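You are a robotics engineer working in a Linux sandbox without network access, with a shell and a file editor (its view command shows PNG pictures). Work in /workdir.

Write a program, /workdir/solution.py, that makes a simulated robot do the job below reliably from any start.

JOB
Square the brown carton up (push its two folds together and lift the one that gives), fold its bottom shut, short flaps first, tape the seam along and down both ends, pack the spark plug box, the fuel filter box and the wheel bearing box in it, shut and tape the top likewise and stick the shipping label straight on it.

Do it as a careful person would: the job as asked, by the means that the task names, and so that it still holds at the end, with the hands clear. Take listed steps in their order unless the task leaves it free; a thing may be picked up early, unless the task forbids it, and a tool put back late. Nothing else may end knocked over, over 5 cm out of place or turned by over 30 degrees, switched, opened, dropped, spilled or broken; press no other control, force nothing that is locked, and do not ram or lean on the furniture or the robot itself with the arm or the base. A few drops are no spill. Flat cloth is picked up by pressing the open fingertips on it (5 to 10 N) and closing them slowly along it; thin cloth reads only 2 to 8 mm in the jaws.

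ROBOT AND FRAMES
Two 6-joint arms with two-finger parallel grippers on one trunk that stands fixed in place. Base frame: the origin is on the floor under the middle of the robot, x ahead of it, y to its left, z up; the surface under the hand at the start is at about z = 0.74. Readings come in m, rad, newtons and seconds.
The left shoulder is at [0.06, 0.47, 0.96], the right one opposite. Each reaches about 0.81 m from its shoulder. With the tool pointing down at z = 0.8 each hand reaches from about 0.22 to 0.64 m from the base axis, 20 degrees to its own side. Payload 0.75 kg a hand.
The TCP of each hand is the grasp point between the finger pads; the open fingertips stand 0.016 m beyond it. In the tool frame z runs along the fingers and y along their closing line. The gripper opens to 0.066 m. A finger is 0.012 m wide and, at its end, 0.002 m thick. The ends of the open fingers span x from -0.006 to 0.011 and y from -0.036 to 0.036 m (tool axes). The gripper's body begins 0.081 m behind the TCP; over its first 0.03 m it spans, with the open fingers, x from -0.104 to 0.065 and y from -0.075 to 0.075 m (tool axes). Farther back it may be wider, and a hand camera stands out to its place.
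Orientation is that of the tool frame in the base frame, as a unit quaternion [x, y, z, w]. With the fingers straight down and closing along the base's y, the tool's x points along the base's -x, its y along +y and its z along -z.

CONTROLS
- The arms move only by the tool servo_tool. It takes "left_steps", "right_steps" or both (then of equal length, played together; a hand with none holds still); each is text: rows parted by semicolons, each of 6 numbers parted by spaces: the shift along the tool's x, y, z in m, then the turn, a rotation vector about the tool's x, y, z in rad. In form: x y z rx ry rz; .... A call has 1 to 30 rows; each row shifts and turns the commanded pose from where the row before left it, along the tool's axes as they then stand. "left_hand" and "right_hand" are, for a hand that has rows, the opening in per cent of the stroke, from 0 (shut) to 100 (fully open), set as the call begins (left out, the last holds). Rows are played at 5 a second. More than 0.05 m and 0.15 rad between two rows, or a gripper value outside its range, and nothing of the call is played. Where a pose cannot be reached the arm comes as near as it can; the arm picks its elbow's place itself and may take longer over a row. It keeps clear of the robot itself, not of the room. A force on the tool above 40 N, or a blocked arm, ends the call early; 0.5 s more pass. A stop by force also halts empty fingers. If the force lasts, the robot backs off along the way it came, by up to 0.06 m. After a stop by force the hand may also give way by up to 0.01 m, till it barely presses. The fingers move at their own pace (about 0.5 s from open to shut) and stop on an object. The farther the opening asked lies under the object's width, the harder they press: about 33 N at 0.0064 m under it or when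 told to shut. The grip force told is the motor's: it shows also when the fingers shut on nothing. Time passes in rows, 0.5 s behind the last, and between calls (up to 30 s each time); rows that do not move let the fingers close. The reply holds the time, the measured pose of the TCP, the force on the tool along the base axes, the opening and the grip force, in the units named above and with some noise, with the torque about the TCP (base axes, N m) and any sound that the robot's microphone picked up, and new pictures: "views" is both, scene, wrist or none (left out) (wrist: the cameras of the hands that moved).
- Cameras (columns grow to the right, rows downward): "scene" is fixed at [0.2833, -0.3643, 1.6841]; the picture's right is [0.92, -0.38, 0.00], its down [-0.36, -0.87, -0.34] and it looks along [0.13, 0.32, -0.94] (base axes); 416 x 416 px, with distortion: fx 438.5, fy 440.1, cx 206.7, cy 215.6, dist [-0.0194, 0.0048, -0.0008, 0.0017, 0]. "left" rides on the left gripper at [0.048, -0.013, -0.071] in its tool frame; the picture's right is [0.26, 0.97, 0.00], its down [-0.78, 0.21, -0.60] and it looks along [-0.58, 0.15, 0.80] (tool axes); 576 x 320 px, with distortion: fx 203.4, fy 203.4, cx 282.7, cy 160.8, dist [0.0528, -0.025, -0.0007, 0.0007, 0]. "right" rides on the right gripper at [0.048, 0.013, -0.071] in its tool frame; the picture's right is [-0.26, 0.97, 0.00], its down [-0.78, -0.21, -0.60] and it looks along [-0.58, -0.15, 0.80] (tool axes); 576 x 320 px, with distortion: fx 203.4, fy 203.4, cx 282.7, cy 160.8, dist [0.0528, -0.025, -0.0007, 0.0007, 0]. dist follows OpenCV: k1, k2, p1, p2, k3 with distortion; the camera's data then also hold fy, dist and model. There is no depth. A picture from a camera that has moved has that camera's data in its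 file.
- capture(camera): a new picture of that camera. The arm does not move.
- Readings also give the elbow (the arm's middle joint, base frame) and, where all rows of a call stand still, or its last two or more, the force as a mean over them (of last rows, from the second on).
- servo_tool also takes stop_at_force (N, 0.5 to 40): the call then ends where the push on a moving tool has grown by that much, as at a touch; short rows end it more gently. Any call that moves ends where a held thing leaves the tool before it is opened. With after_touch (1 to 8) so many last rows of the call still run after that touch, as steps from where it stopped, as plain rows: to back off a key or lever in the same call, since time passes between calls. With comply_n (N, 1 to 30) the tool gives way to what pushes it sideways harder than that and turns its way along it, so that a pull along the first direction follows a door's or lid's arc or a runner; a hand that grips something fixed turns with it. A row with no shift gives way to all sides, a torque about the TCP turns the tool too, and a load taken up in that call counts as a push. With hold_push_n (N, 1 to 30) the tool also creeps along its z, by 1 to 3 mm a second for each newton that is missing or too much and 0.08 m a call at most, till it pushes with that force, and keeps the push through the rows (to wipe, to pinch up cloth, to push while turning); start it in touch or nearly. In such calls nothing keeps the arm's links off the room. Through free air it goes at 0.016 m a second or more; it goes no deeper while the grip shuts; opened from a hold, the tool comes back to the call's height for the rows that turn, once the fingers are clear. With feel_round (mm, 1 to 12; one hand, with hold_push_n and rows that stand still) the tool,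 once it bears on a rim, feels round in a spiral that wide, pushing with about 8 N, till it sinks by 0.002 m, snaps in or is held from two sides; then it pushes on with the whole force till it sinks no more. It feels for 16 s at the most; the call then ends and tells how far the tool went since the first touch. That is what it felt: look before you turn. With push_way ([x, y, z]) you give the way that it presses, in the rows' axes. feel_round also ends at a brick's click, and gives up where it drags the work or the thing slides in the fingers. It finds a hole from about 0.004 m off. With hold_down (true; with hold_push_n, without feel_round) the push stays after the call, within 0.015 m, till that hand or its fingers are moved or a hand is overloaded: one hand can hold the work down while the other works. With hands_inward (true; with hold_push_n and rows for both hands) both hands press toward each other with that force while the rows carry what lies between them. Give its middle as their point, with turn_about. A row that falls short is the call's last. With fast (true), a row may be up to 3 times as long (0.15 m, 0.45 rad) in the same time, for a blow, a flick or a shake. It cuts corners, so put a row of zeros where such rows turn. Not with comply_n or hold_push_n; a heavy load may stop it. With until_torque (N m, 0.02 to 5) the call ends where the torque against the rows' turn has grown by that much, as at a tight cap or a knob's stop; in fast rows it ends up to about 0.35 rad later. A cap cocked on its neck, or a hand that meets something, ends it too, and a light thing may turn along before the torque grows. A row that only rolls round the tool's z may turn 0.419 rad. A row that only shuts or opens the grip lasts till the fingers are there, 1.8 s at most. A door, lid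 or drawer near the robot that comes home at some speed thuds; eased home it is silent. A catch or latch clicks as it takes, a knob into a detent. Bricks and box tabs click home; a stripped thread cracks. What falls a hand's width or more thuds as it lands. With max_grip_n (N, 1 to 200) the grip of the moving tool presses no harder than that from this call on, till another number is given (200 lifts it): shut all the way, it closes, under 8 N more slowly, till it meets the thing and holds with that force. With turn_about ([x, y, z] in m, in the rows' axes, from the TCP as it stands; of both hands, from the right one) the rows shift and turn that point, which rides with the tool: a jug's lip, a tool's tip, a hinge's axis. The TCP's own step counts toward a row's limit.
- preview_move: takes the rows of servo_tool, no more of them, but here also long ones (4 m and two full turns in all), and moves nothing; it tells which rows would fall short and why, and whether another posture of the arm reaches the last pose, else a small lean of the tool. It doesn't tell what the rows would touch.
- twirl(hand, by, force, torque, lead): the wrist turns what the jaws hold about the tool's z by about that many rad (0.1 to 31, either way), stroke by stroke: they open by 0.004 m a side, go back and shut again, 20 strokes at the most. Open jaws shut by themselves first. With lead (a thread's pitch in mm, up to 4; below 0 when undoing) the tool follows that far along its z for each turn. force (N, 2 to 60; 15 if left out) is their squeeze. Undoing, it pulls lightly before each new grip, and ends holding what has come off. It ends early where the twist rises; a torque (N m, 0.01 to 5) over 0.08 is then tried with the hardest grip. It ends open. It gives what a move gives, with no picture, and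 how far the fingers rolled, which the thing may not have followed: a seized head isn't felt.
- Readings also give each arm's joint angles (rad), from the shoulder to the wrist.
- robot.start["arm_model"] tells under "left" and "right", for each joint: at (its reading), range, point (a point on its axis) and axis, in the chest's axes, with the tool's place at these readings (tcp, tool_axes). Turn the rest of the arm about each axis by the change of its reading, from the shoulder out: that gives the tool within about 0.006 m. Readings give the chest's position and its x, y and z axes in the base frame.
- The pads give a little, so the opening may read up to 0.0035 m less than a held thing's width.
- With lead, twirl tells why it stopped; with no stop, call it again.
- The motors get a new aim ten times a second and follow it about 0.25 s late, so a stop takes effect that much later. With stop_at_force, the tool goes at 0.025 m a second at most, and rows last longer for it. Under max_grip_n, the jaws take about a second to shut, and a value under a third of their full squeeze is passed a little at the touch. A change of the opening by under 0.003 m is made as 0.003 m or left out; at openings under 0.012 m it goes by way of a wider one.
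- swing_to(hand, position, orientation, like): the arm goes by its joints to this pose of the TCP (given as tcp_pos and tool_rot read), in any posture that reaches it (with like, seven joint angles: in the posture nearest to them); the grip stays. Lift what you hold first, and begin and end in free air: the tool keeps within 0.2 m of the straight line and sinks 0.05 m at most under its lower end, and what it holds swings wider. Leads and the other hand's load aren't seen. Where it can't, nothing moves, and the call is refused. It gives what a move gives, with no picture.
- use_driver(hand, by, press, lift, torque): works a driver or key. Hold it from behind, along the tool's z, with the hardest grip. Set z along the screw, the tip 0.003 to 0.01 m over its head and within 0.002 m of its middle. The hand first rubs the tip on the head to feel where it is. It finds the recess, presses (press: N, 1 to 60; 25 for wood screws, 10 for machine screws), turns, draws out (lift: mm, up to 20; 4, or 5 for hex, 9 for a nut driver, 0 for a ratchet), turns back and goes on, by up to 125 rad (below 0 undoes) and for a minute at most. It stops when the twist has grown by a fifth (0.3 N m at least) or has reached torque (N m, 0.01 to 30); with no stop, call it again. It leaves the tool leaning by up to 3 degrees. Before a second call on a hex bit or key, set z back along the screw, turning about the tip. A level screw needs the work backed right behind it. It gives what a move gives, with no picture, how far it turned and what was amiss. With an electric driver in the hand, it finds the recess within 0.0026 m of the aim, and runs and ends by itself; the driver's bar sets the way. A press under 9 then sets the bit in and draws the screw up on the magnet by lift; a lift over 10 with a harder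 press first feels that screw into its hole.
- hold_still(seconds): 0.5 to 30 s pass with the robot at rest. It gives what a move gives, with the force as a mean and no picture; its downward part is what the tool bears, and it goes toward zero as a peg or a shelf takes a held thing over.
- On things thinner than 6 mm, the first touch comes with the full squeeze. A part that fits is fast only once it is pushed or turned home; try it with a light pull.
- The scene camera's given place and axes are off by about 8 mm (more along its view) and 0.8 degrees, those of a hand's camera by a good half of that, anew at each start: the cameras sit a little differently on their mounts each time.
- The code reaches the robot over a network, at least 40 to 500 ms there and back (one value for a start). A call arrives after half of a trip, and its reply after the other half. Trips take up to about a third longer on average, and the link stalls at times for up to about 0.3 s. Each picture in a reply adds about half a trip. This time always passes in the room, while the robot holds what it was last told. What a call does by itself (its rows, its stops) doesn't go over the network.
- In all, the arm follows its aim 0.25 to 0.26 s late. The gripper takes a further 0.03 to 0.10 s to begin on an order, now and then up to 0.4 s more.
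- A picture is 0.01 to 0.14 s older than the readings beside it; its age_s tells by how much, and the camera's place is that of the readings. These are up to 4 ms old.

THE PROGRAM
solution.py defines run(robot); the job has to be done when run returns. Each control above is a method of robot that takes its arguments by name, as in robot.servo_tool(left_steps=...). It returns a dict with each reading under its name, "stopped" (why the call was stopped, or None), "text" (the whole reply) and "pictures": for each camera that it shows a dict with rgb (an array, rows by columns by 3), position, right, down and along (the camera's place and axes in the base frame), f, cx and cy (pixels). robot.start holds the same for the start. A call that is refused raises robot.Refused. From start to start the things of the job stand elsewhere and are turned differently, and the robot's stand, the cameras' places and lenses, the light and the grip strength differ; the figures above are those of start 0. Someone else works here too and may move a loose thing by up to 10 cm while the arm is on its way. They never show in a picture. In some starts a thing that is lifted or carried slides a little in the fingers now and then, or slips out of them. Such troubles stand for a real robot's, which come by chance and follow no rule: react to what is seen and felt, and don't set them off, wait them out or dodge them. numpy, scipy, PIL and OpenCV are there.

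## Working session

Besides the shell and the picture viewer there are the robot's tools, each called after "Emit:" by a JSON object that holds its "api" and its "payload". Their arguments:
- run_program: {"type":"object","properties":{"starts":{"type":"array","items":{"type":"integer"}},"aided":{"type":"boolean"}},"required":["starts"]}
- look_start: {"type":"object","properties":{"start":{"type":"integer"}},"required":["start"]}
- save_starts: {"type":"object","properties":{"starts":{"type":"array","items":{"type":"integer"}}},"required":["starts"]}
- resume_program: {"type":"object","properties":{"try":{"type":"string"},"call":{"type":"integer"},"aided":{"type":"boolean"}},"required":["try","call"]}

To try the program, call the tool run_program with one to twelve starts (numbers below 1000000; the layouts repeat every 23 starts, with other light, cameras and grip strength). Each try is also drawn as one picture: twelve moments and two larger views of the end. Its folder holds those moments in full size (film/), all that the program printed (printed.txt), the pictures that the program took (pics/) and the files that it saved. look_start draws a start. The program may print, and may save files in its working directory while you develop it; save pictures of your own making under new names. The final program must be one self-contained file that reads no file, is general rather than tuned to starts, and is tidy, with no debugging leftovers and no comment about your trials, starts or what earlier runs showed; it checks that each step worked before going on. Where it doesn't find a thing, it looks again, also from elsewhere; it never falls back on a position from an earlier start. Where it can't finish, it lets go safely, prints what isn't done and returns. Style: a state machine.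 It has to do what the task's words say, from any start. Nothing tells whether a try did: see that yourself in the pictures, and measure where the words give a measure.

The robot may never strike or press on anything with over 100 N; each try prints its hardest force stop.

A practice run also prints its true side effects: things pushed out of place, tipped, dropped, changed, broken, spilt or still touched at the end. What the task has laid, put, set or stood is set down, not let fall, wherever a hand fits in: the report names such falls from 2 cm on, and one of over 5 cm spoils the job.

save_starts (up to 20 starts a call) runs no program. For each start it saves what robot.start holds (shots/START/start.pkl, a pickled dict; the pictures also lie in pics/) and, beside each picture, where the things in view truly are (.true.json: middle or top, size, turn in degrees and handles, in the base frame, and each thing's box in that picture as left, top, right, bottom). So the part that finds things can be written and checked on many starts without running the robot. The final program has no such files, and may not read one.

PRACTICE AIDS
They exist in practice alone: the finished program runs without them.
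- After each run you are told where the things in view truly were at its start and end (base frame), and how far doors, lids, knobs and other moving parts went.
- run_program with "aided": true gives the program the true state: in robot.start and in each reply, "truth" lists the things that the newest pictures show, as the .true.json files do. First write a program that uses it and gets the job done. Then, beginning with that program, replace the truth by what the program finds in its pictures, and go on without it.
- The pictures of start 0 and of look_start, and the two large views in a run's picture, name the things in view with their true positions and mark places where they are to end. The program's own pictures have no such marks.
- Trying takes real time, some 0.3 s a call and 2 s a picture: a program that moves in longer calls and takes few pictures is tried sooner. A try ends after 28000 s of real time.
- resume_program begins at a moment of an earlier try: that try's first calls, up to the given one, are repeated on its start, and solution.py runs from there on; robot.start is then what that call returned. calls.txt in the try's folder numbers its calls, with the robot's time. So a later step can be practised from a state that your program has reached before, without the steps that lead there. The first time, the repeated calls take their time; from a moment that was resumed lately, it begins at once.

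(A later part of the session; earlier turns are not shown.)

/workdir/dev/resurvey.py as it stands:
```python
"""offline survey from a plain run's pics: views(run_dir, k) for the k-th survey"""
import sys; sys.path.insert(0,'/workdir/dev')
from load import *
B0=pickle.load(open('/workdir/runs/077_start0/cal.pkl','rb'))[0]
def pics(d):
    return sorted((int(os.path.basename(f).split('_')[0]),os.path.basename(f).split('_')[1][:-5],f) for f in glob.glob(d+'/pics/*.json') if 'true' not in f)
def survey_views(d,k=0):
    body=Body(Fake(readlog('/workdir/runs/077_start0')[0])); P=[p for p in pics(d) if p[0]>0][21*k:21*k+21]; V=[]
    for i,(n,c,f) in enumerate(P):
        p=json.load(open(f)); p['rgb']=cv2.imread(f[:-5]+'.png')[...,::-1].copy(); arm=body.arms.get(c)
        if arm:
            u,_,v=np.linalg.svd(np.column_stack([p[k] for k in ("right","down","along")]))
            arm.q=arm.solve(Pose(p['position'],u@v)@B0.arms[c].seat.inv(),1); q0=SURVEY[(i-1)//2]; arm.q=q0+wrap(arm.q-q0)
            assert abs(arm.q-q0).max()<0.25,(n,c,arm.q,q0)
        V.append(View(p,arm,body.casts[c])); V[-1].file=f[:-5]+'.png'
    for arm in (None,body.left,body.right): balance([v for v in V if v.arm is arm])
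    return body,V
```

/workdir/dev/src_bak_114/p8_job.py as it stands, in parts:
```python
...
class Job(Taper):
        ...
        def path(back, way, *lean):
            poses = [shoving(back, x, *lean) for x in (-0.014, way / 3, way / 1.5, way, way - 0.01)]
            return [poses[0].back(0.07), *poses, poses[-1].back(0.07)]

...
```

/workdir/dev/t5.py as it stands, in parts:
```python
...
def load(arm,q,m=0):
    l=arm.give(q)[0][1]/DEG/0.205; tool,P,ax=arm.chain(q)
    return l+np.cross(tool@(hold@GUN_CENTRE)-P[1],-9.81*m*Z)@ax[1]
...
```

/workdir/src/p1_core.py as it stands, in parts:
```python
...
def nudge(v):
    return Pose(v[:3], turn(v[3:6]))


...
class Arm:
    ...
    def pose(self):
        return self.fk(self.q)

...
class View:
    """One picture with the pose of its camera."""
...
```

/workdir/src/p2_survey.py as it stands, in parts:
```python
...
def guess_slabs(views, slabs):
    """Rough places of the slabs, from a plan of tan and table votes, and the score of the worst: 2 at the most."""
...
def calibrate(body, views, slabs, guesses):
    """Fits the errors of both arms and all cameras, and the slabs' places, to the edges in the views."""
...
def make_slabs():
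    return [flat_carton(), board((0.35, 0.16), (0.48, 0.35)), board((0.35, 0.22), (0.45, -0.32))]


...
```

```bash
cd /workdir; cat src/p7*
```

```text
# ---------------------------------------------------------------- squaring, turning and folding the carton

LANE = flat(0.43, 0.025, 0, TABLE)                # where the carton is opened and tumbled
WORK = {"bottom": flat(0.375, 0.035, 34 * DEG, TABLE), "packing": flat(0.348, 0.022, 24 * DEG, TABLE),
        "top": flat(0.423, 0.064, 42.5 * DEG, TABLE)}

# Stations of forks_on_folds. The tube is opened well past square, as it springs back, and then rolled onto an end wall.
OPENING = np.array([(8, 0, -0.035, 12.5, 6, 19, 0), (14, 0, -0.035, 13, 6, 15, 0), (22, 0, -0.035, 15, 6, 10, 0),
                    (30, 0, -0.035, 17, 7, 7, 0), (45, 4, -0.044, 22, 8, 4, 0), (60, 11, -0.052, 27, 8, 3, 0),
                    (90, 22, -0.09, 36, 8, 3, 0), (115, 35, -0.11, 44, 12, 3, 0), (130, 41, -0.12, 50, 16, 3, 0),
                    (138, 45, -0.13, 54, 20, 4, 0.001), (136, 55, -0.1, 46, 28, 5, 0.002),
                    (136, 66, -0.065, 37, 37, 5, 0.002), (134, 76, -0.02, 30, 44, 5, 0.002),
                    (120, 78, 0, 30, 44, 3, 0.001), (104, 82, 0.04, 28, 44, 2, 0), (88, 85, 0.068, 28, 42, 1, -0.001)])
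LANDING = LANE @ Pose(0.058 * Y)                  # where that crease ends up
# Tilts of the left and right fingers, and their push. The left ones have to bear on the lower layer of their fold.
FORK_TRIES = ((12.5, 6, 19), (13, 7, 22), (12, 5, 17))
# Where along its fold the right hand may stand, and its opening there.
FORK_SEATS = ((0, STROKE), (0.012, 0.054), (-0.012, 0.054), (0, 0.04), (0.02, 0.04), (-0.02, 0.04),
              (0.028, 0.024), (-0.028, 0.024))
SQUEEZE, LIFT = 14.0, 0.015
SQUEEZE_SHEAR = 2 * DEG                           # what the squeeze itself does to an open carton
SPLAY = {"bottom": (45, 22), "top": (115, 63)}    # how far the long flaps are bent outward, and where they stay


class Folder(Cell):
    """The states that work on the carton itself. Each returns the name of the next."""

    carton = spares_board = None
    boxes = ()                                    # those that are not yet packed
    end = "bottom"                                # the end that is being worked on
    shorts_down = False
    attempt = 0                                   # how often the present state has been entered before
    failed = None                                 # the state in which the carton was last seen to be amiss

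    def flaps(self, *which):
        return self.carton.shape[list(which)] / DEG

    @property
    def splayed(self):
        return self.flaps(LEFT, RIGHT).max() < 14 - SPLAY[self.end][1]

    @property
    def loose(self):
        """Whether no flap keeps the carton square."""
        return self.end == "bottom" and not self.shorts_down

    @property
    def bench(self):
        """Where the carton has to stand for what comes next."""
        packing = self.end == "top" and (self.boxes or self.flaps(LEFT, RIGHT).min() < 15)
        return WORK["packing" if packing else self.end]

    def astray(self, leeway):
        shift, swing = self.footing().gap(self.bench)
        return max(shift / 0.01, swing / (2.5 * DEG)) > leeway

    def fork_room(self, place, shift=0.0, width=STROKE):
        """How much room the hands have at the folds of a flat carton that lies at the place."""
        gaps = []
        for arm, tilt, frame, opening, spared in zip(self.both, FORK_TRIES[0], (place, place @ Pose(shift * X)),
                                                     (STROKE, width), (None, self.spares_board)):
            poses = [fork(arm.side, frame, arm.side * 0.19, 0.004 * (arm.side < 0), tilt)[0],
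                     forks_on_folds(arm.side, frame, *OPENING[4])[0]]
            gaps.append(self.leeway(arm, poses, 1, self.obstacles(self.carton, self.table, spared), opening, 0.15))
        return min(gaps)

    def best_seat(self):
        return max(FORK_SEATS, key=lambda seat: min(self.fork_room(self.carton.pose, *seat), 0.005) + 0.03 * seat[1])

    def best_place(self):
        """The place near by that leaves most room at the folds, and that the flat carton can be slid to."""
        now = self.carton.pose

        def worth(place):
            shift, swing = now.gap(place)
            return min(self.fork_room(place), 0.012) - 0.03 * shift - 0.004 * swing - 0.02 * abs(place.p[0] - 0.45)

        places = [flat(x, y, yaw * DEG, TABLE) for x in (0.42, 0.45, 0.48)
                  for y in now.p[1] + np.arange(-0.06, 0.061, 0.006) for yaw in range(-20, 21, 5)]
        return next(self.slides(self.carton, places, worth), now)

    def make_room(self):
        """Slides the flat carton along the table if the fingers cannot get behind both of its folds."""
        blank, hands = self.carton, self.both
        if self.fork_room(blank.pose, *self.best_seat()) > 0.0045 - 0.0025 * self.attempt:
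            return "square"
        self.approach(blank, lambda: {arm: dragging(arm.side, blank.pose, 0.05)[0] for arm in hands}, 1,
                      left_hand=100, right_hand=100)
        start, goal = blank.pose, self.best_place()
        self.follow(hands, dragging, [(start, 0.01)], speed=0.08)
        self.follow(hands, dragging, [(start,)], speed=0.02)
        self.press({arm: -9 * Z for arm in hands})
        beyond = start.toward(goal, 1.2)
        self.press({arm: dragging(arm.side, start, 0, 9, beyond)[1] for arm in hands}, 2)
        way = [(start.toward(goal, t), 0, 9, beyond) for t in (0.25, 0.5, 0.75, 1)]
        self.follow(hands, dragging, way, speed=0.02, spin=0.2)
        self.expect(hands, 0.02, "the flat carton does not slide")
        self.press({arm: 0 * Z for arm in hands})
        self.follow(hands, dragging, [(goal, 0.05)], speed=0.08)
        blank.pose = goal
        self.find(blank, hands)
        return "make_room"

    def square(self):
        """Pushes the two folds together, lifts the right one, and leaves the opened tube on an end wall."""
        blank, hands, (left, right) = self.carton, self.both, self.both
        left_tilt, right_tilt, push = FORK_TRIES[self.attempt % len(FORK_TRIES)]
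        shift, width = self.best_seat()

        def beside(side, out, left_up, right_up, force=0.0, left_down=0.0, right_down=0.0):
            if side > 0:
                return fork(1, blank.pose, out, left_up, left_tilt, force, left_down)
            return fork(-1, blank.pose @ Pose(shift * X), -out, right_up, right_tilt, force, right_down)

        def opening(side, way, *station):
            return forks_on_folds(side, blank.pose.toward(LANE, way) @ Pose(shift * X * (side < 0)), *station)

        self.approach(blank, lambda: {arm: beside(arm.side, 0.193, 0.05, 0.05)[0] for arm in hands}, 1,
                      left_hand=100, right_hand=100 * width / STROKE)
        if self.fork_room(blank.pose, shift, width) < -0.002:
            raise Trouble("there is no room for the fingers behind the folds")
        self.follow(hands, beside, [(0.193, 0.016, 0.016)], speed=0.08)
        self.settle(*hands)
        self.follow(hands, beside, [(0.191, 0, 0.006)], speed=0.03)
        self.press({left: -7 * Z}, 3)
        self.follow(hands, beside, [(0.1835, -0.0015, 0.003, 0, 4, 2)], speed=0.02)
        self.press({arm: beside(arm.side, 0.1835, 0, 0, push, 11, 2)[1] for arm in hands})
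        self.expect(hands, 0.013, "the fingers slid over a fold of the flat carton")
        self.follow(hands, beside, [(0.1835, -0.0015, 0.017, push, 11)], speed=0.01)
        self.expect(hands, 0.013, "the fold was not lifted")
        count = np.arange(len(OPENING))
        stations = make_interp_spline(count, np.column_stack([np.interp(count, (4, 8), (0, 1)), OPENING]), 1)
        for first, last, speed in ((0, 3, 0.04), (3, 5, 0.04), (5, 9, 0.06), (9, count[-1], 0.06)):
            self.follow(hands, opening, stations(np.linspace(first, last, 3 * (last - first) + 1)), speed=speed)
            if first == 0 and left.pose.gap(right.pose)[0] - left.target.gap(right.target)[0] > 0.007:
                self.follow(hands, beside, [(0.1835, 0, 0.004, 10, 6)], speed=0.04)
                raise Trouble("the flat carton was lifted as a whole")
            self.expect(hands, 0.012, "the carton did not open between the hands")
        self.move({left: [left.target.shifted(d) for d in ((0, 0.03, 0), (0, 0.09, 0.03))],
                   right: [right.target.shifted(d) for d in ((0, -0.02, 0.01), (0, -0.06, 0.15))]}, speed=0.08)
        self.adopt(make_tube(LANDING))
        self.find(self.carton, hands)
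        return "stand_up"

    def adopt(self, carton):
        """Takes this for the model of the carton from now on."""
        self.things[self.things.index(self.carton)] = self.carton = carton

    def footing(self):
        """Where the carton is on the table; for a lying one that leans, where it will be once it is squared."""
        K = self.carton.pose
        middle = K.p - 0.75 * END * K.R[2, 0] * K.R[:, 0]
        return flat(*middle[:2], math.atan2(-K.R[0, 1], K.R[1, 1]), TABLE)

    def carry(self, pitch, stops, leans):
        """Takes the carton between the hands as it lies at the pitch, and tips and turns it through the stops.

        Each stop is a place and a pitch. The leans turn the left and right fingers about the line between the hands.
        """
        carton, hands = self.carton, self.both
        above, ahead = 0.032 * (self.end == "top"), 0.016 * (not self.loose)      # keep the left hand off the stand
        eaves = 0.056 * max(0.0, -sin(self.flaps(LEFT, RIGHT).min())) * (self.end == "top")
        wide = 0.03 + eaves + END * abs(math.sin(carton.shape[0])) * (pitch != 0)

        def holding(side, place, pitch, lift=0.0, force=0.0, out=0.0, shear=0.0):
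            offset = Pose((ahead * (side > 0) - side * SIDE * shear, 0, above))
            return palm(side, carton.stood(place, pitch).shifted(lift * Z) @ offset, leans[side < 0], force, out)

        def astride():
            return {arm: holding(arm.side, self.footing(), pitch, 0.015, out=wide)[0] for arm in hands}

        self.approach(carton, astride, -1, left_hand=100, right_hand=0)
        start = (self.footing(), pitch)
        shear = carton.shape[0] - SQUEEZE_SHEAR if pitch == 0 and self.loose else 0.0
        carton.shape[0] = 0
        self.follow(hands, holding, [(*start, 0, 0, out, shear) for out in (wide - 0.015, 0)], speed=0.03)
        self.press({arm: holding(arm.side, *start, 0, SQUEEZE)[1] for arm in hands})
        self.expect(hands, 0.012, "the carton is not between the hands")
        self.follow(hands, holding, [(*start, LIFT, SQUEEZE)], speed=0.04)
        for (a, first), (b, last) in zip([start, *stops], stops):
            self.follow(hands, holding, [(a.toward(b, t), first + t * (last - first), LIFT, SQUEEZE)
                                         for t in np.linspace(0.1, 1, 10)], speed=0.08, spin=0.4)
            carton.pose = carton.stood(b, last)
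            self.expect(hands, 0.012, "the carton slipped from between the hands")
        goal = stops[-1]
        self.follow(hands, holding, [(*goal, -0.001, SQUEEZE)], speed=0.02)
        self.press({arm: 0 * Z for arm in hands})
        self.follow(hands, holding, [(*goal, 0.002, 0, 0.012), (*goal, 0.035, 0, 0.03 + 1.2 * eaves)], speed=0.04)

    def stand_up(self):
        """Stands the lying carton up, with the end that points toward the robot on top."""
        self.carry(-90, [(LANE, -10), (self.bench, 0)], (20, 10))
        self.find(self.carton, self.both)
        return "place"

    def place(self):
        """Sets the standing carton right if it is not square or not where the arms can work on it."""
        leeway = 2 if self.loose else 1.4 if self.bench is WORK["packing"] else 1
        if self.astray(leeway) or self.loose and abs(self.carton.shape[0]) > 5.5 * DEG:
            self.carry(0, [(self.bench, 0)], (15 * (not self.loose), 0))
            self.find(self.carton, self.both)
            return "place"
        if self.shorts_down:
            return "fold_long"
        if not self.splayed:
            return "splay"
        return "fetch_box" if self.end == "top" and self.boxes else "fold_short"

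    def lay_down(self):
        """Tips the carton, whose bottom is taped, away from the robot, so that its top points toward it."""
        self.carry(0, [(LANE, 10), (LANE, 90)], (-15, -15))
        self.find(self.carton, self.both)
        return "turn_to_top"

    def turn_to_top(self):
        self.adopt(Carton(self.carton.pose @ Pose(R=ry(math.pi)), [0] * 5 + [90 * DEG] * 4))
        self.end, self.shorts_down = "top", False
        return "stand_up"

    def guesses(self):
        """How the carton may lie after the last failure, each way with the state that goes on from there."""
        if self.failed in ("make_room", "square"):
            return [("make_room", make_flat_carton(LANE)), ("stand_up", make_tube(LANDING))]
        shape, splay = self.carton.shape, -SPLAY[self.end][1]
        if self.failed == "stand_up":
            ways = [("stand_up", -90, shape), ("place", 0, shape)]
        elif self.failed == "lay_down":
            ways = [("turn_to_top", 90, shape), ("lay_down", 0, shape)]
        else:
            shorts, longs = ([88], (splay, -5, 40, 90)) if self.shorts_down else ((0, 45, 88), (0, splay))
            ways = [("place", 0, np.r_[shape[0], vec(*angles) * DEG, shape[5:]])
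                    for angles in itertools.product(shorts, shorts, longs, longs)
                    if self.shorts_down or angles[2] == angles[3]]
        return [(state, Carton(self.carton.stood(self.footing(), pitch), shape)) for state, pitch, shape in ways]

    def find_carton(self):
        """Looks how the carton lies after something has gone wrong with it."""
        x, y, z = EYES_FAR[self.attempt % len(EYES_FAR)]
        views = self.look_at(LANE @ (0.1 * Z), {arm: (x, y * arm.side, z) for arm in self.both})
        guesses, shares, screens = self.guesses(), [], self.obstacles(self.carton, self.table)
        for _, guess in guesses:
            seek(guess, views, 0.12, 0.6)
            shares.append(refine(guess, views, screens, guess.spread, Pose(guess.pose.p))[0])
        if max(shares) < 0.45:
            raise Trouble("the carton does not lie in any way that can be worked on")
        state, guess = guesses[np.argmax(shares)]
        self.adopt(guess)
        return state

    def bend(self, grip, stations, speed=0.04, within=0.011):
        """Leads both hands along the arcs of two flaps."""
        self.follow(self.both, grip, [(self.carton.pose, *np.atleast_1d(station)) for station in stations], speed=speed)
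        self.expect(self.both, within, "a flap does not give")

    def hover(self, grip, height, *station):
        """Brings both hands, shut, above the station where they are to meet two flaps."""
        def poses():
            return {arm: grip(arm.side, self.carton.pose, *station)[0].shifted(height * Z) for arm in self.both}

        self.approach(self.carton, poses, 1, left_hand=0, right_hand=0)

    def rise(self, height):
        self.move({arm: arm.target.shifted(height * Z) for arm in self.both})

    def splay(self):
        """Bends the long flaps outward, so that the hands have room over the opening."""
        carton, hands = self.carton, self.both
        self.hover(splaying, 0.045, -3)
        self.bend(splaying, [(-3, 0)], 0.06)
        self.settle(*hands)
        most, rest = SPLAY[self.end]
        self.bend(splaying, np.arange(5, most + 1, 10))
        self.pause(2)
        self.bend(splaying, [(angle, 0) for angle in np.linspace(most - 20, 0.5 * rest - 8, 4)], 0.06)
        self.rise(0.06)
        carton.shape[[LEFT, RIGHT]] = -rest * DEG
        self.find(carton, hands)
        if not self.splayed:
            raise Trouble("the long flaps did not stay open")
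        return "place"

    def fold_short(self):
        """Folds both short flaps deep into the carton, so that they spring back no farther than level.

        They only pass between the long walls while the carton is square; opposite shifts of the hands shear it so.
        """
        carton, hands = self.carton, self.both
        self.hover(folding_short, 0.045, -10)
        self.bend(folding_short, [(-10, 0)], 0.08)
        self.settle(*hands)
        self.bend(folding_short, (0, 15, 30, 45, 60), within=0.014)
        for aside, angles in ((0.004, (65, 75, 90, 105)), (0.009, [105]), (-0.002, [105])):
            self.bend(folding_short, [(angle, 1, aside * self.loose) for angle in angles], within=0.02)
            if max((arm.pose.p - arm.target.p)[2] for arm in hands) < 0.008:
                break
        else:
            raise Trouble("the short flaps do not pass between the long walls")
        self.bend(folding_short, (120, 135, 146, 156), within=0.013)
        self.pause(2.5)
        self.bend(folding_short, [(angle, 0) for angle in (120, 90, 55)], 0.05)
        self.rise(0.04)
        carton.shape[[NEAR, FAR]] = 88 * DEG
        self.find(carton, hands)
        if self.flaps(NEAR, FAR).min() < 76:
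            raise Trouble("the short flaps did not stay down")
        self.shorts_down = True
        return "fold_long"

    def fold_long(self):
        """Folds the long flaps over the short ones and leaves the right hand on both.

        Where the carton has been packed they are only creased, so that the hands can take it to where it is taped.
        """
        carton, (left, right) = self.carton, self.both
        first = self.flaps(LEFT, RIGHT).min()
        self.hover(folding_long, 0.06, first, 0, 0.02)
        self.bend(folding_long, [(first, 0, 0.02)], 0.1)
        self.settle(left, right)
        self.bend(folding_long, [(first, 0.3), *np.linspace(min(first + 8, 90), 90, 13)], within=0.012)
        carton.shape[1:5] = 90 * DEG
        if self.astray(3):
            self.pause(3)
            self.bend(folding_long, [(75, 0.5), (55, 0), (35, 0)])
            self.rise(0.04)
        else:
            self.straddle()
            if not self.astray(1.3):
                return "fetch_gun"
            self.press({right: 0 * Z})
            self.move({right: right.target.shifted(0.08 * Z)}, speed=0.05)
        carton.shape[[LEFT, RIGHT]] = (90 if carton.taped else 40) * DEG
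        self.find(carton, self.both)
        return "place"

    def straddle(self):
        """Opens the right hand across the seam, so that it holds both long flaps, and takes the left one away."""
        K, (left, right) = self.carton.pose, self.both
        self.move({right: straddling(K, -0.015, 0.008)}, speed=0.005, right_hand=100)
        self.move({right: [straddling(K, -0.003, 0.008), straddling(K)]}, speed=0.02)
        self.press({right: -18 * Z, left: 0 * Z})
        self.move({left: left.target.back(0.1).shifted(0.05 * Z)}, left_hand=100)
        self.expect([right], 0.009, "the long flaps are not down")
        self.find(self.carton, [left])
        if self.flaps(LEFT, RIGHT).min() < 66:
            raise Trouble("a long flap got away from the fingers")
        self.carton.shape[1:5] = 90 * DEG
```

```bash
cd /workdir; python3 - <<'E'
import cv2,glob,numpy as np
names=['576_left','577_scene','592_left','604_scene','605_left','606_right','609_left','610_right','618_left','619_right','622_left','623_right','631_left','632_right','642_left','643_right','683_left','684_scene','733_left','734_right']
ims=[]
for n in names:
    im=cv2.imread('runs/128_start219/pics/%s.png'%n)
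    if 'scene' in n: im=im[150:330,20:344]
    h,w=im.shape[:2]
    im=cv2.resize(im,(396,220))
    cv2.putText(im,n,(4,14),0,0.5,(0,255,255),1)
    ims.append(im)
rows=[np.hstack(ims[i:i+4]) for i in range(0,20,4)]
cv2.imwrite('v/a.png',np.vstack(rows))
E
sed -n 544,575p runs/128_start219/calls.txt | tr '\n' ';'
```

```text
544 765.6 s servo_tool;545 765.7 s capture;546 766.0 s capture;547 768.3 s servo_tool;548 769.1 s servo_tool;549 769.9 s servo_tool;550 770.7 s servo_tool;551 772.9 s servo_tool;552 774.0 s servo_tool;553 775.4 s servo_tool;554 777.0 s servo_tool;555 778.4 s servo_tool;556 779.8 s servo_tool;557 781.2 s servo_tool;558 782.8 s servo_tool;559 785.2 s servo_tool;560 790.0 s servo_tool;561 790.1 s capture;562 793.6 s servo_tool;563 794.4 s servo_tool;564 795.2 s servo_tool;565 796.4 s servo_tool;566 801.4 s servo_tool;567 802.6 s servo_tool;568 804.2 s servo_tool;569 805.7 s servo_tool;570 806.9 s servo_tool;571 808.8 s servo_tool;572 808.9 s capture;573 809.0 s capture;574 809.2 s capture;575 811.2 s servo_tool;
```

View /workdir/v/a.png

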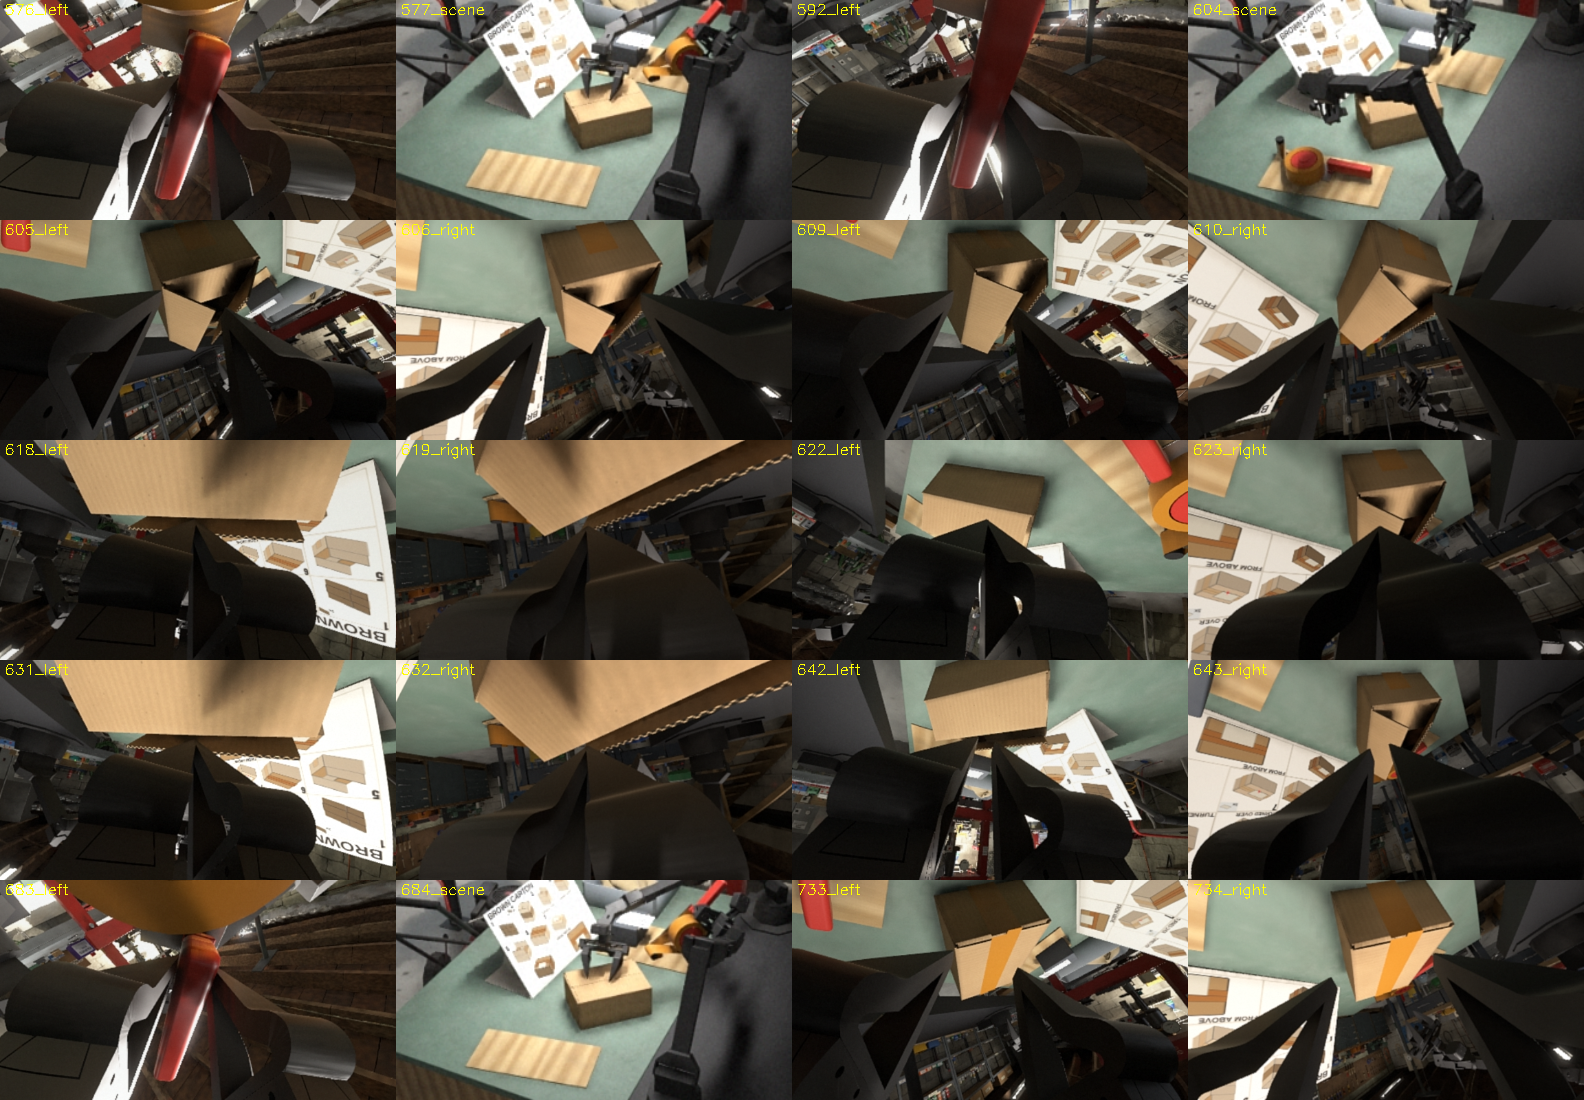

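```bash
cd /workdir; python3 - <<'E'
import cv2,glob,numpy as np
names=['567_left','571_left','576_left','592_left','671_left','678_left','683_left','723_left']
ims=[]
for n in names:
    im=cv2.imread('runs/128_start219/pics/%s.png'%n)
    im=(255*(im/255.)**0.6).astype(np.uint8)[:,100:480].copy()
    cv2.putText(im,n,(4,14),0,0.5,(0,255,255),1)
    ims.append(im)
rows=[np.hstack(ims[i:i+4]) for i in range(0,8,4)]
cv2.imwrite('v/a.png',np.vstack(rows))
E
sed -n 534,545p runs/128_start219/calls.txt | tr '\n' ';'
```

```text
(no output)
```

View /workdir/v/a.png

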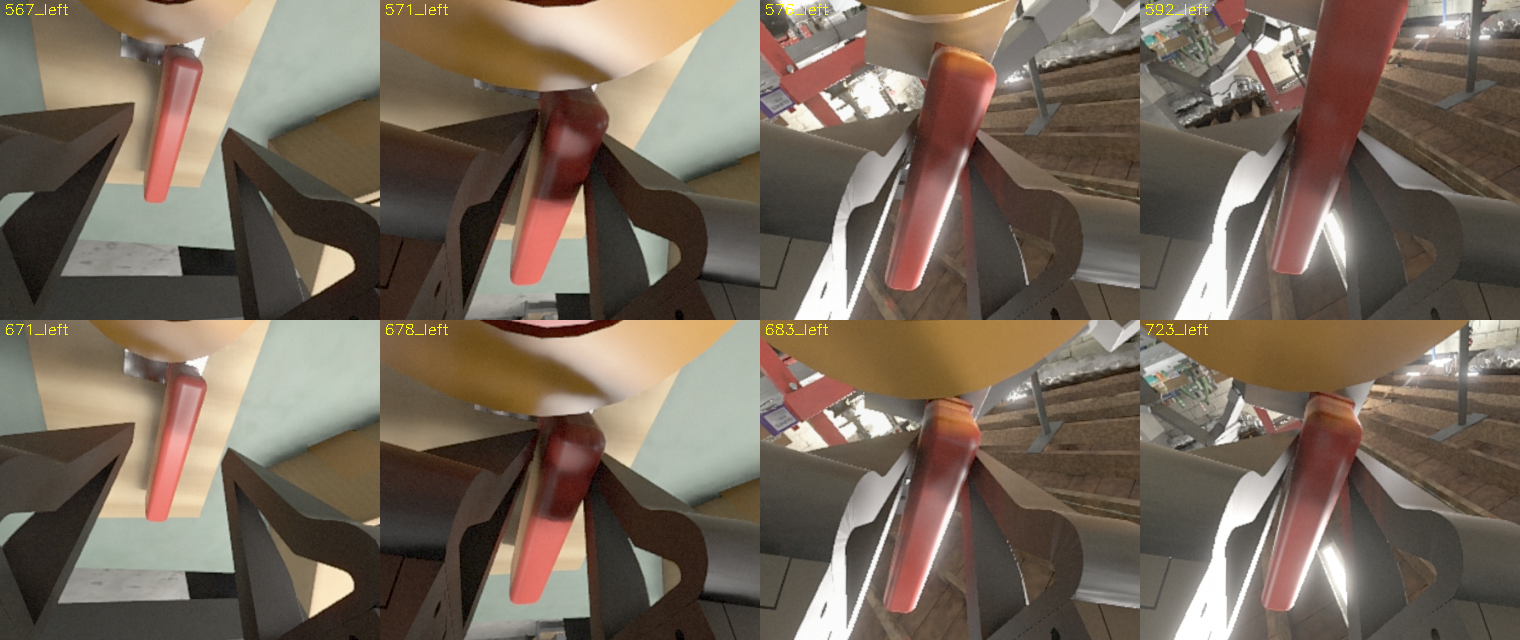

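```bash
cd /workdir; grep -n "GUN_GRIP\|def gun_over\|def taping\|def rolled\|def grasping" -A6 src/p6* | sed -n 1,75p; cat dev/load.py | head -50; sed -n 60,135p src/p1*
```

```text
115:GUN_GRIP = tip_at(vec(-0.19, 0.033, -0.014), DOWN @ rz(math.pi))       # the tool's pose in the gun's frame
116-ROLLER = 0.012
117-
118-
119-def about(point, R):
120-    return Pose(point - R @ point, R)
121-
--
123:def grasping(G):
124-    """Fingers round the handle of the gun that lies at G, a little rolled to keep the forearm off its stop."""
125:    return (G @ about(vec(0, 0.033, 0), rx(-10 * DEG)) @ GUN_GRIP).shifted(-0.001 * Z)
126-
127-
128:def rolled(G, angle, lift=0.0):
129-    """The gun that lay at G, rolled up onto the rim of its roll, and turned there to spare the wrist."""
130-    rim, swing = vec(-0.106, 0.113, -0.027), max(0.0, 14 * DEG - G.yaw) * np.clip((angle - 30) / 55, 0, 1)
131-    return (G @ about(rim, rz(swing) @ rx(-angle * DEG))).shifted(lift * Z)
132-
133-
134:def gun_over(K, x, z, lean):
135-    """The gun with its roller across the seam, and its handle leaning from the upright toward the far end."""
136-    return K @ Pose((x, 0, z), ry(lean * DEG) @ np.column_stack([-Z, -X, Y]))
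137-
138-
139:def taping(hold, K, x, z, lean, forward=0.0, up=0.0):
140-    """The tool's pose that puts the roller there while it exerts these forces; the wrist's roll gives under them."""
141-    G, force = gun_over(K, x, z, lean), K.R @ vec(forward, 0, up)
142-    tool = G @ hold.inv()
143-    twist = (np.cross(G.p - tool.p, force) + np.cross(G @ GUN_CENTRE - tool.p, 9.81 * GUN_MASS * Z)) @ tool.R[:, 2]
144-    return tool @ Pose(R=rz(2.5 * DEG * twist)), force
145-
import glob,pickle,json,time,os,sys
for _f in sorted(glob.glob(os.environ.get('SRC','/workdir/src')+'/p*.py')): exec(compile(open(_f).read(),_f,'exec'))
np.set_printoptions(precision=4,suppress=True,linewidth=170)
def readlog(d):
    out=[]
    with open(d+'/log.pkl','rb') as f:
        while True:
            try: e=pickle.load(f); out.append({**(out[-1] if out else {}),**e})
            except EOFError: return out
class Fake:
    class Refused(Exception): pass
    def __init__(s,start): s.start=start
def logviews(d,body=None):
    L=readlog(d); body=body or Body(Fake(L[0])); V=[]
    for e in L:
        body.read(e)
        if 'arms' in e:
            for h,a in e['arms'].items(): body.arms[h].errors=a['errors']
            body.scene_errors=e['scene_errors']
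        for c,p in e['pics'].items():
            v=View({**p,'rgb':cv2.imread(d+'/'+p['file'])[...,::-1].copy()},body.arms.get(c),body.casts[c]); v.file=p['file']; v.e=e
            v.pose=v.placed(body.scene_errors if v.arm is None else v.arm.errors); V.append(v)
    return body,V
def unit(v):
    v = np.asarray(v, float)
    return v / np.linalg.norm(v)


def wrap(a, period=2 * math.pi):
    return (a + period / 2) % period - period / 2


def turn(v):
    """Rotation matrix of a rotation vector."""
    return cv2.Rodrigues(np.asarray(v, float).copy())[0]


def rotvec(R):
    return Rotation.from_matrix(R).as_rotvec()


def rx(a):
    c, s = math.cos(a), math.sin(a)
    return np.array([[1, 0, 0], [0, c, -s], [0, s, c]])


def ry(a):
    c, s = math.cos(a), math.sin(a)
    return np.array([[c, 0, s], [0, 1, 0], [-s, 0, c]])


def rz(a):
    c, s = math.cos(a), math.sin(a)
    return np.array([[c, -s, 0], [s, c, 0], [0, 0, 1]])


def aim(z, x):
    """Rotation whose z is given and whose x lies as near to the given one as it can."""
    z = unit(z)
    x = unit(x - z * (z @ x))
    return np.column_stack([x, np.cross(z, x), z])


class Pose:
    def __init__(self, p=(0, 0, 0), R=None):
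        self.p = np.array(p, float)
        self.R = np.eye(3) if R is None else np.array(R, float)

    def __matmul__(self, other):
        if isinstance(other, Pose):
            return Pose(self.p + self.R @ other.p, self.R @ other.R)
        return np.asarray(other, float) @ self.R.T + self.p

    def inv(self):
        return Pose(-self.R.T @ self.p, self.R.T)

    def shifted(self, d):
        return Pose(self.p + d, self.R)

    def back(self, d):
        return self.shifted(-d * self.R[:, 2])

    def toward(self, other, t):
        return Pose(self.p + t * (other.p - self.p), self.R @ turn(t * rotvec(self.R.T @ other.R)))

    def gap(self, other):
        return np.linalg.norm(other.p - self.p), np.linalg.norm(rotvec(self.R.T @ other.R))

    @property
    def yaw(self):
        return math.atan2(self.R[1, 0], self.R[0, 0])


def nudge(v):
    return Pose(v[:3], turn(v[3:6]))


def flat(x, y, yaw, z=0.0):
    return Pose((x, y, z), rz(yaw))
```

```bash
cd /workdir; nproc; cat > dev/pivot.py <<'E'
"""in-hand gun pictures of plain runs -> dev/pivot_<run>.pkl : (name, kind, View with pose in the TOOL frame)"""
import sys; sys.path.insert(0,'/workdir/dev')
from resurvey import *
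from multiprocessing import Pool
def one(d):
    cv2.setNumThreads(1)
    body,V=survey_views(d); slabs=make_slabs(); g,_=guess_slabs(V,slabs)
    for _ in range(2): calibrate(body,V,slabs,g); g,_=guess_slabs(V,slabs)
    P=[p for p in pics(d) if p[0]>45]; out=[]
    for i,(n,c,f) in enumerate(P[:-1]):
        if c!='left' or P[i-1][0]==n-1: continue
        p=json.load(open(f)); p['rgb']=cv2.imread(f[:-5]+'.png')[...,::-1].copy()
        v=View(p,None,body.casts['left']); v.pose=body.left.seat@nudge(body.left.errors[12:])
        kind='pick' if p['along'][2]<-0.6 else 'aim' if P[i+1][0]==n+1 else 'back'
        out.append((d[-12:]+'/%d'%n,kind,f[:-5]+'.png',np.array(v.cast),v.pose.p,v.pose.R))
    return out
if __name__=='__main__':
    with Pool(4) as p: R=p.map(one,sorted(glob.glob('/workdir/runs/12[78]_start*')))
    R=sum(R,[]); pickle.dump(R,open('/workdir/dev/pivot.pkl','wb')); print(Counter(r[1] for r in R))
E
OMP_NUM_THREADS=1 OPENBLAS_NUM_THREADS=1 timeout 560 python3 dev/pivot.py
```

```text
2
Counter({'pick': 102, 'aim': 51, 'back': 49})
```

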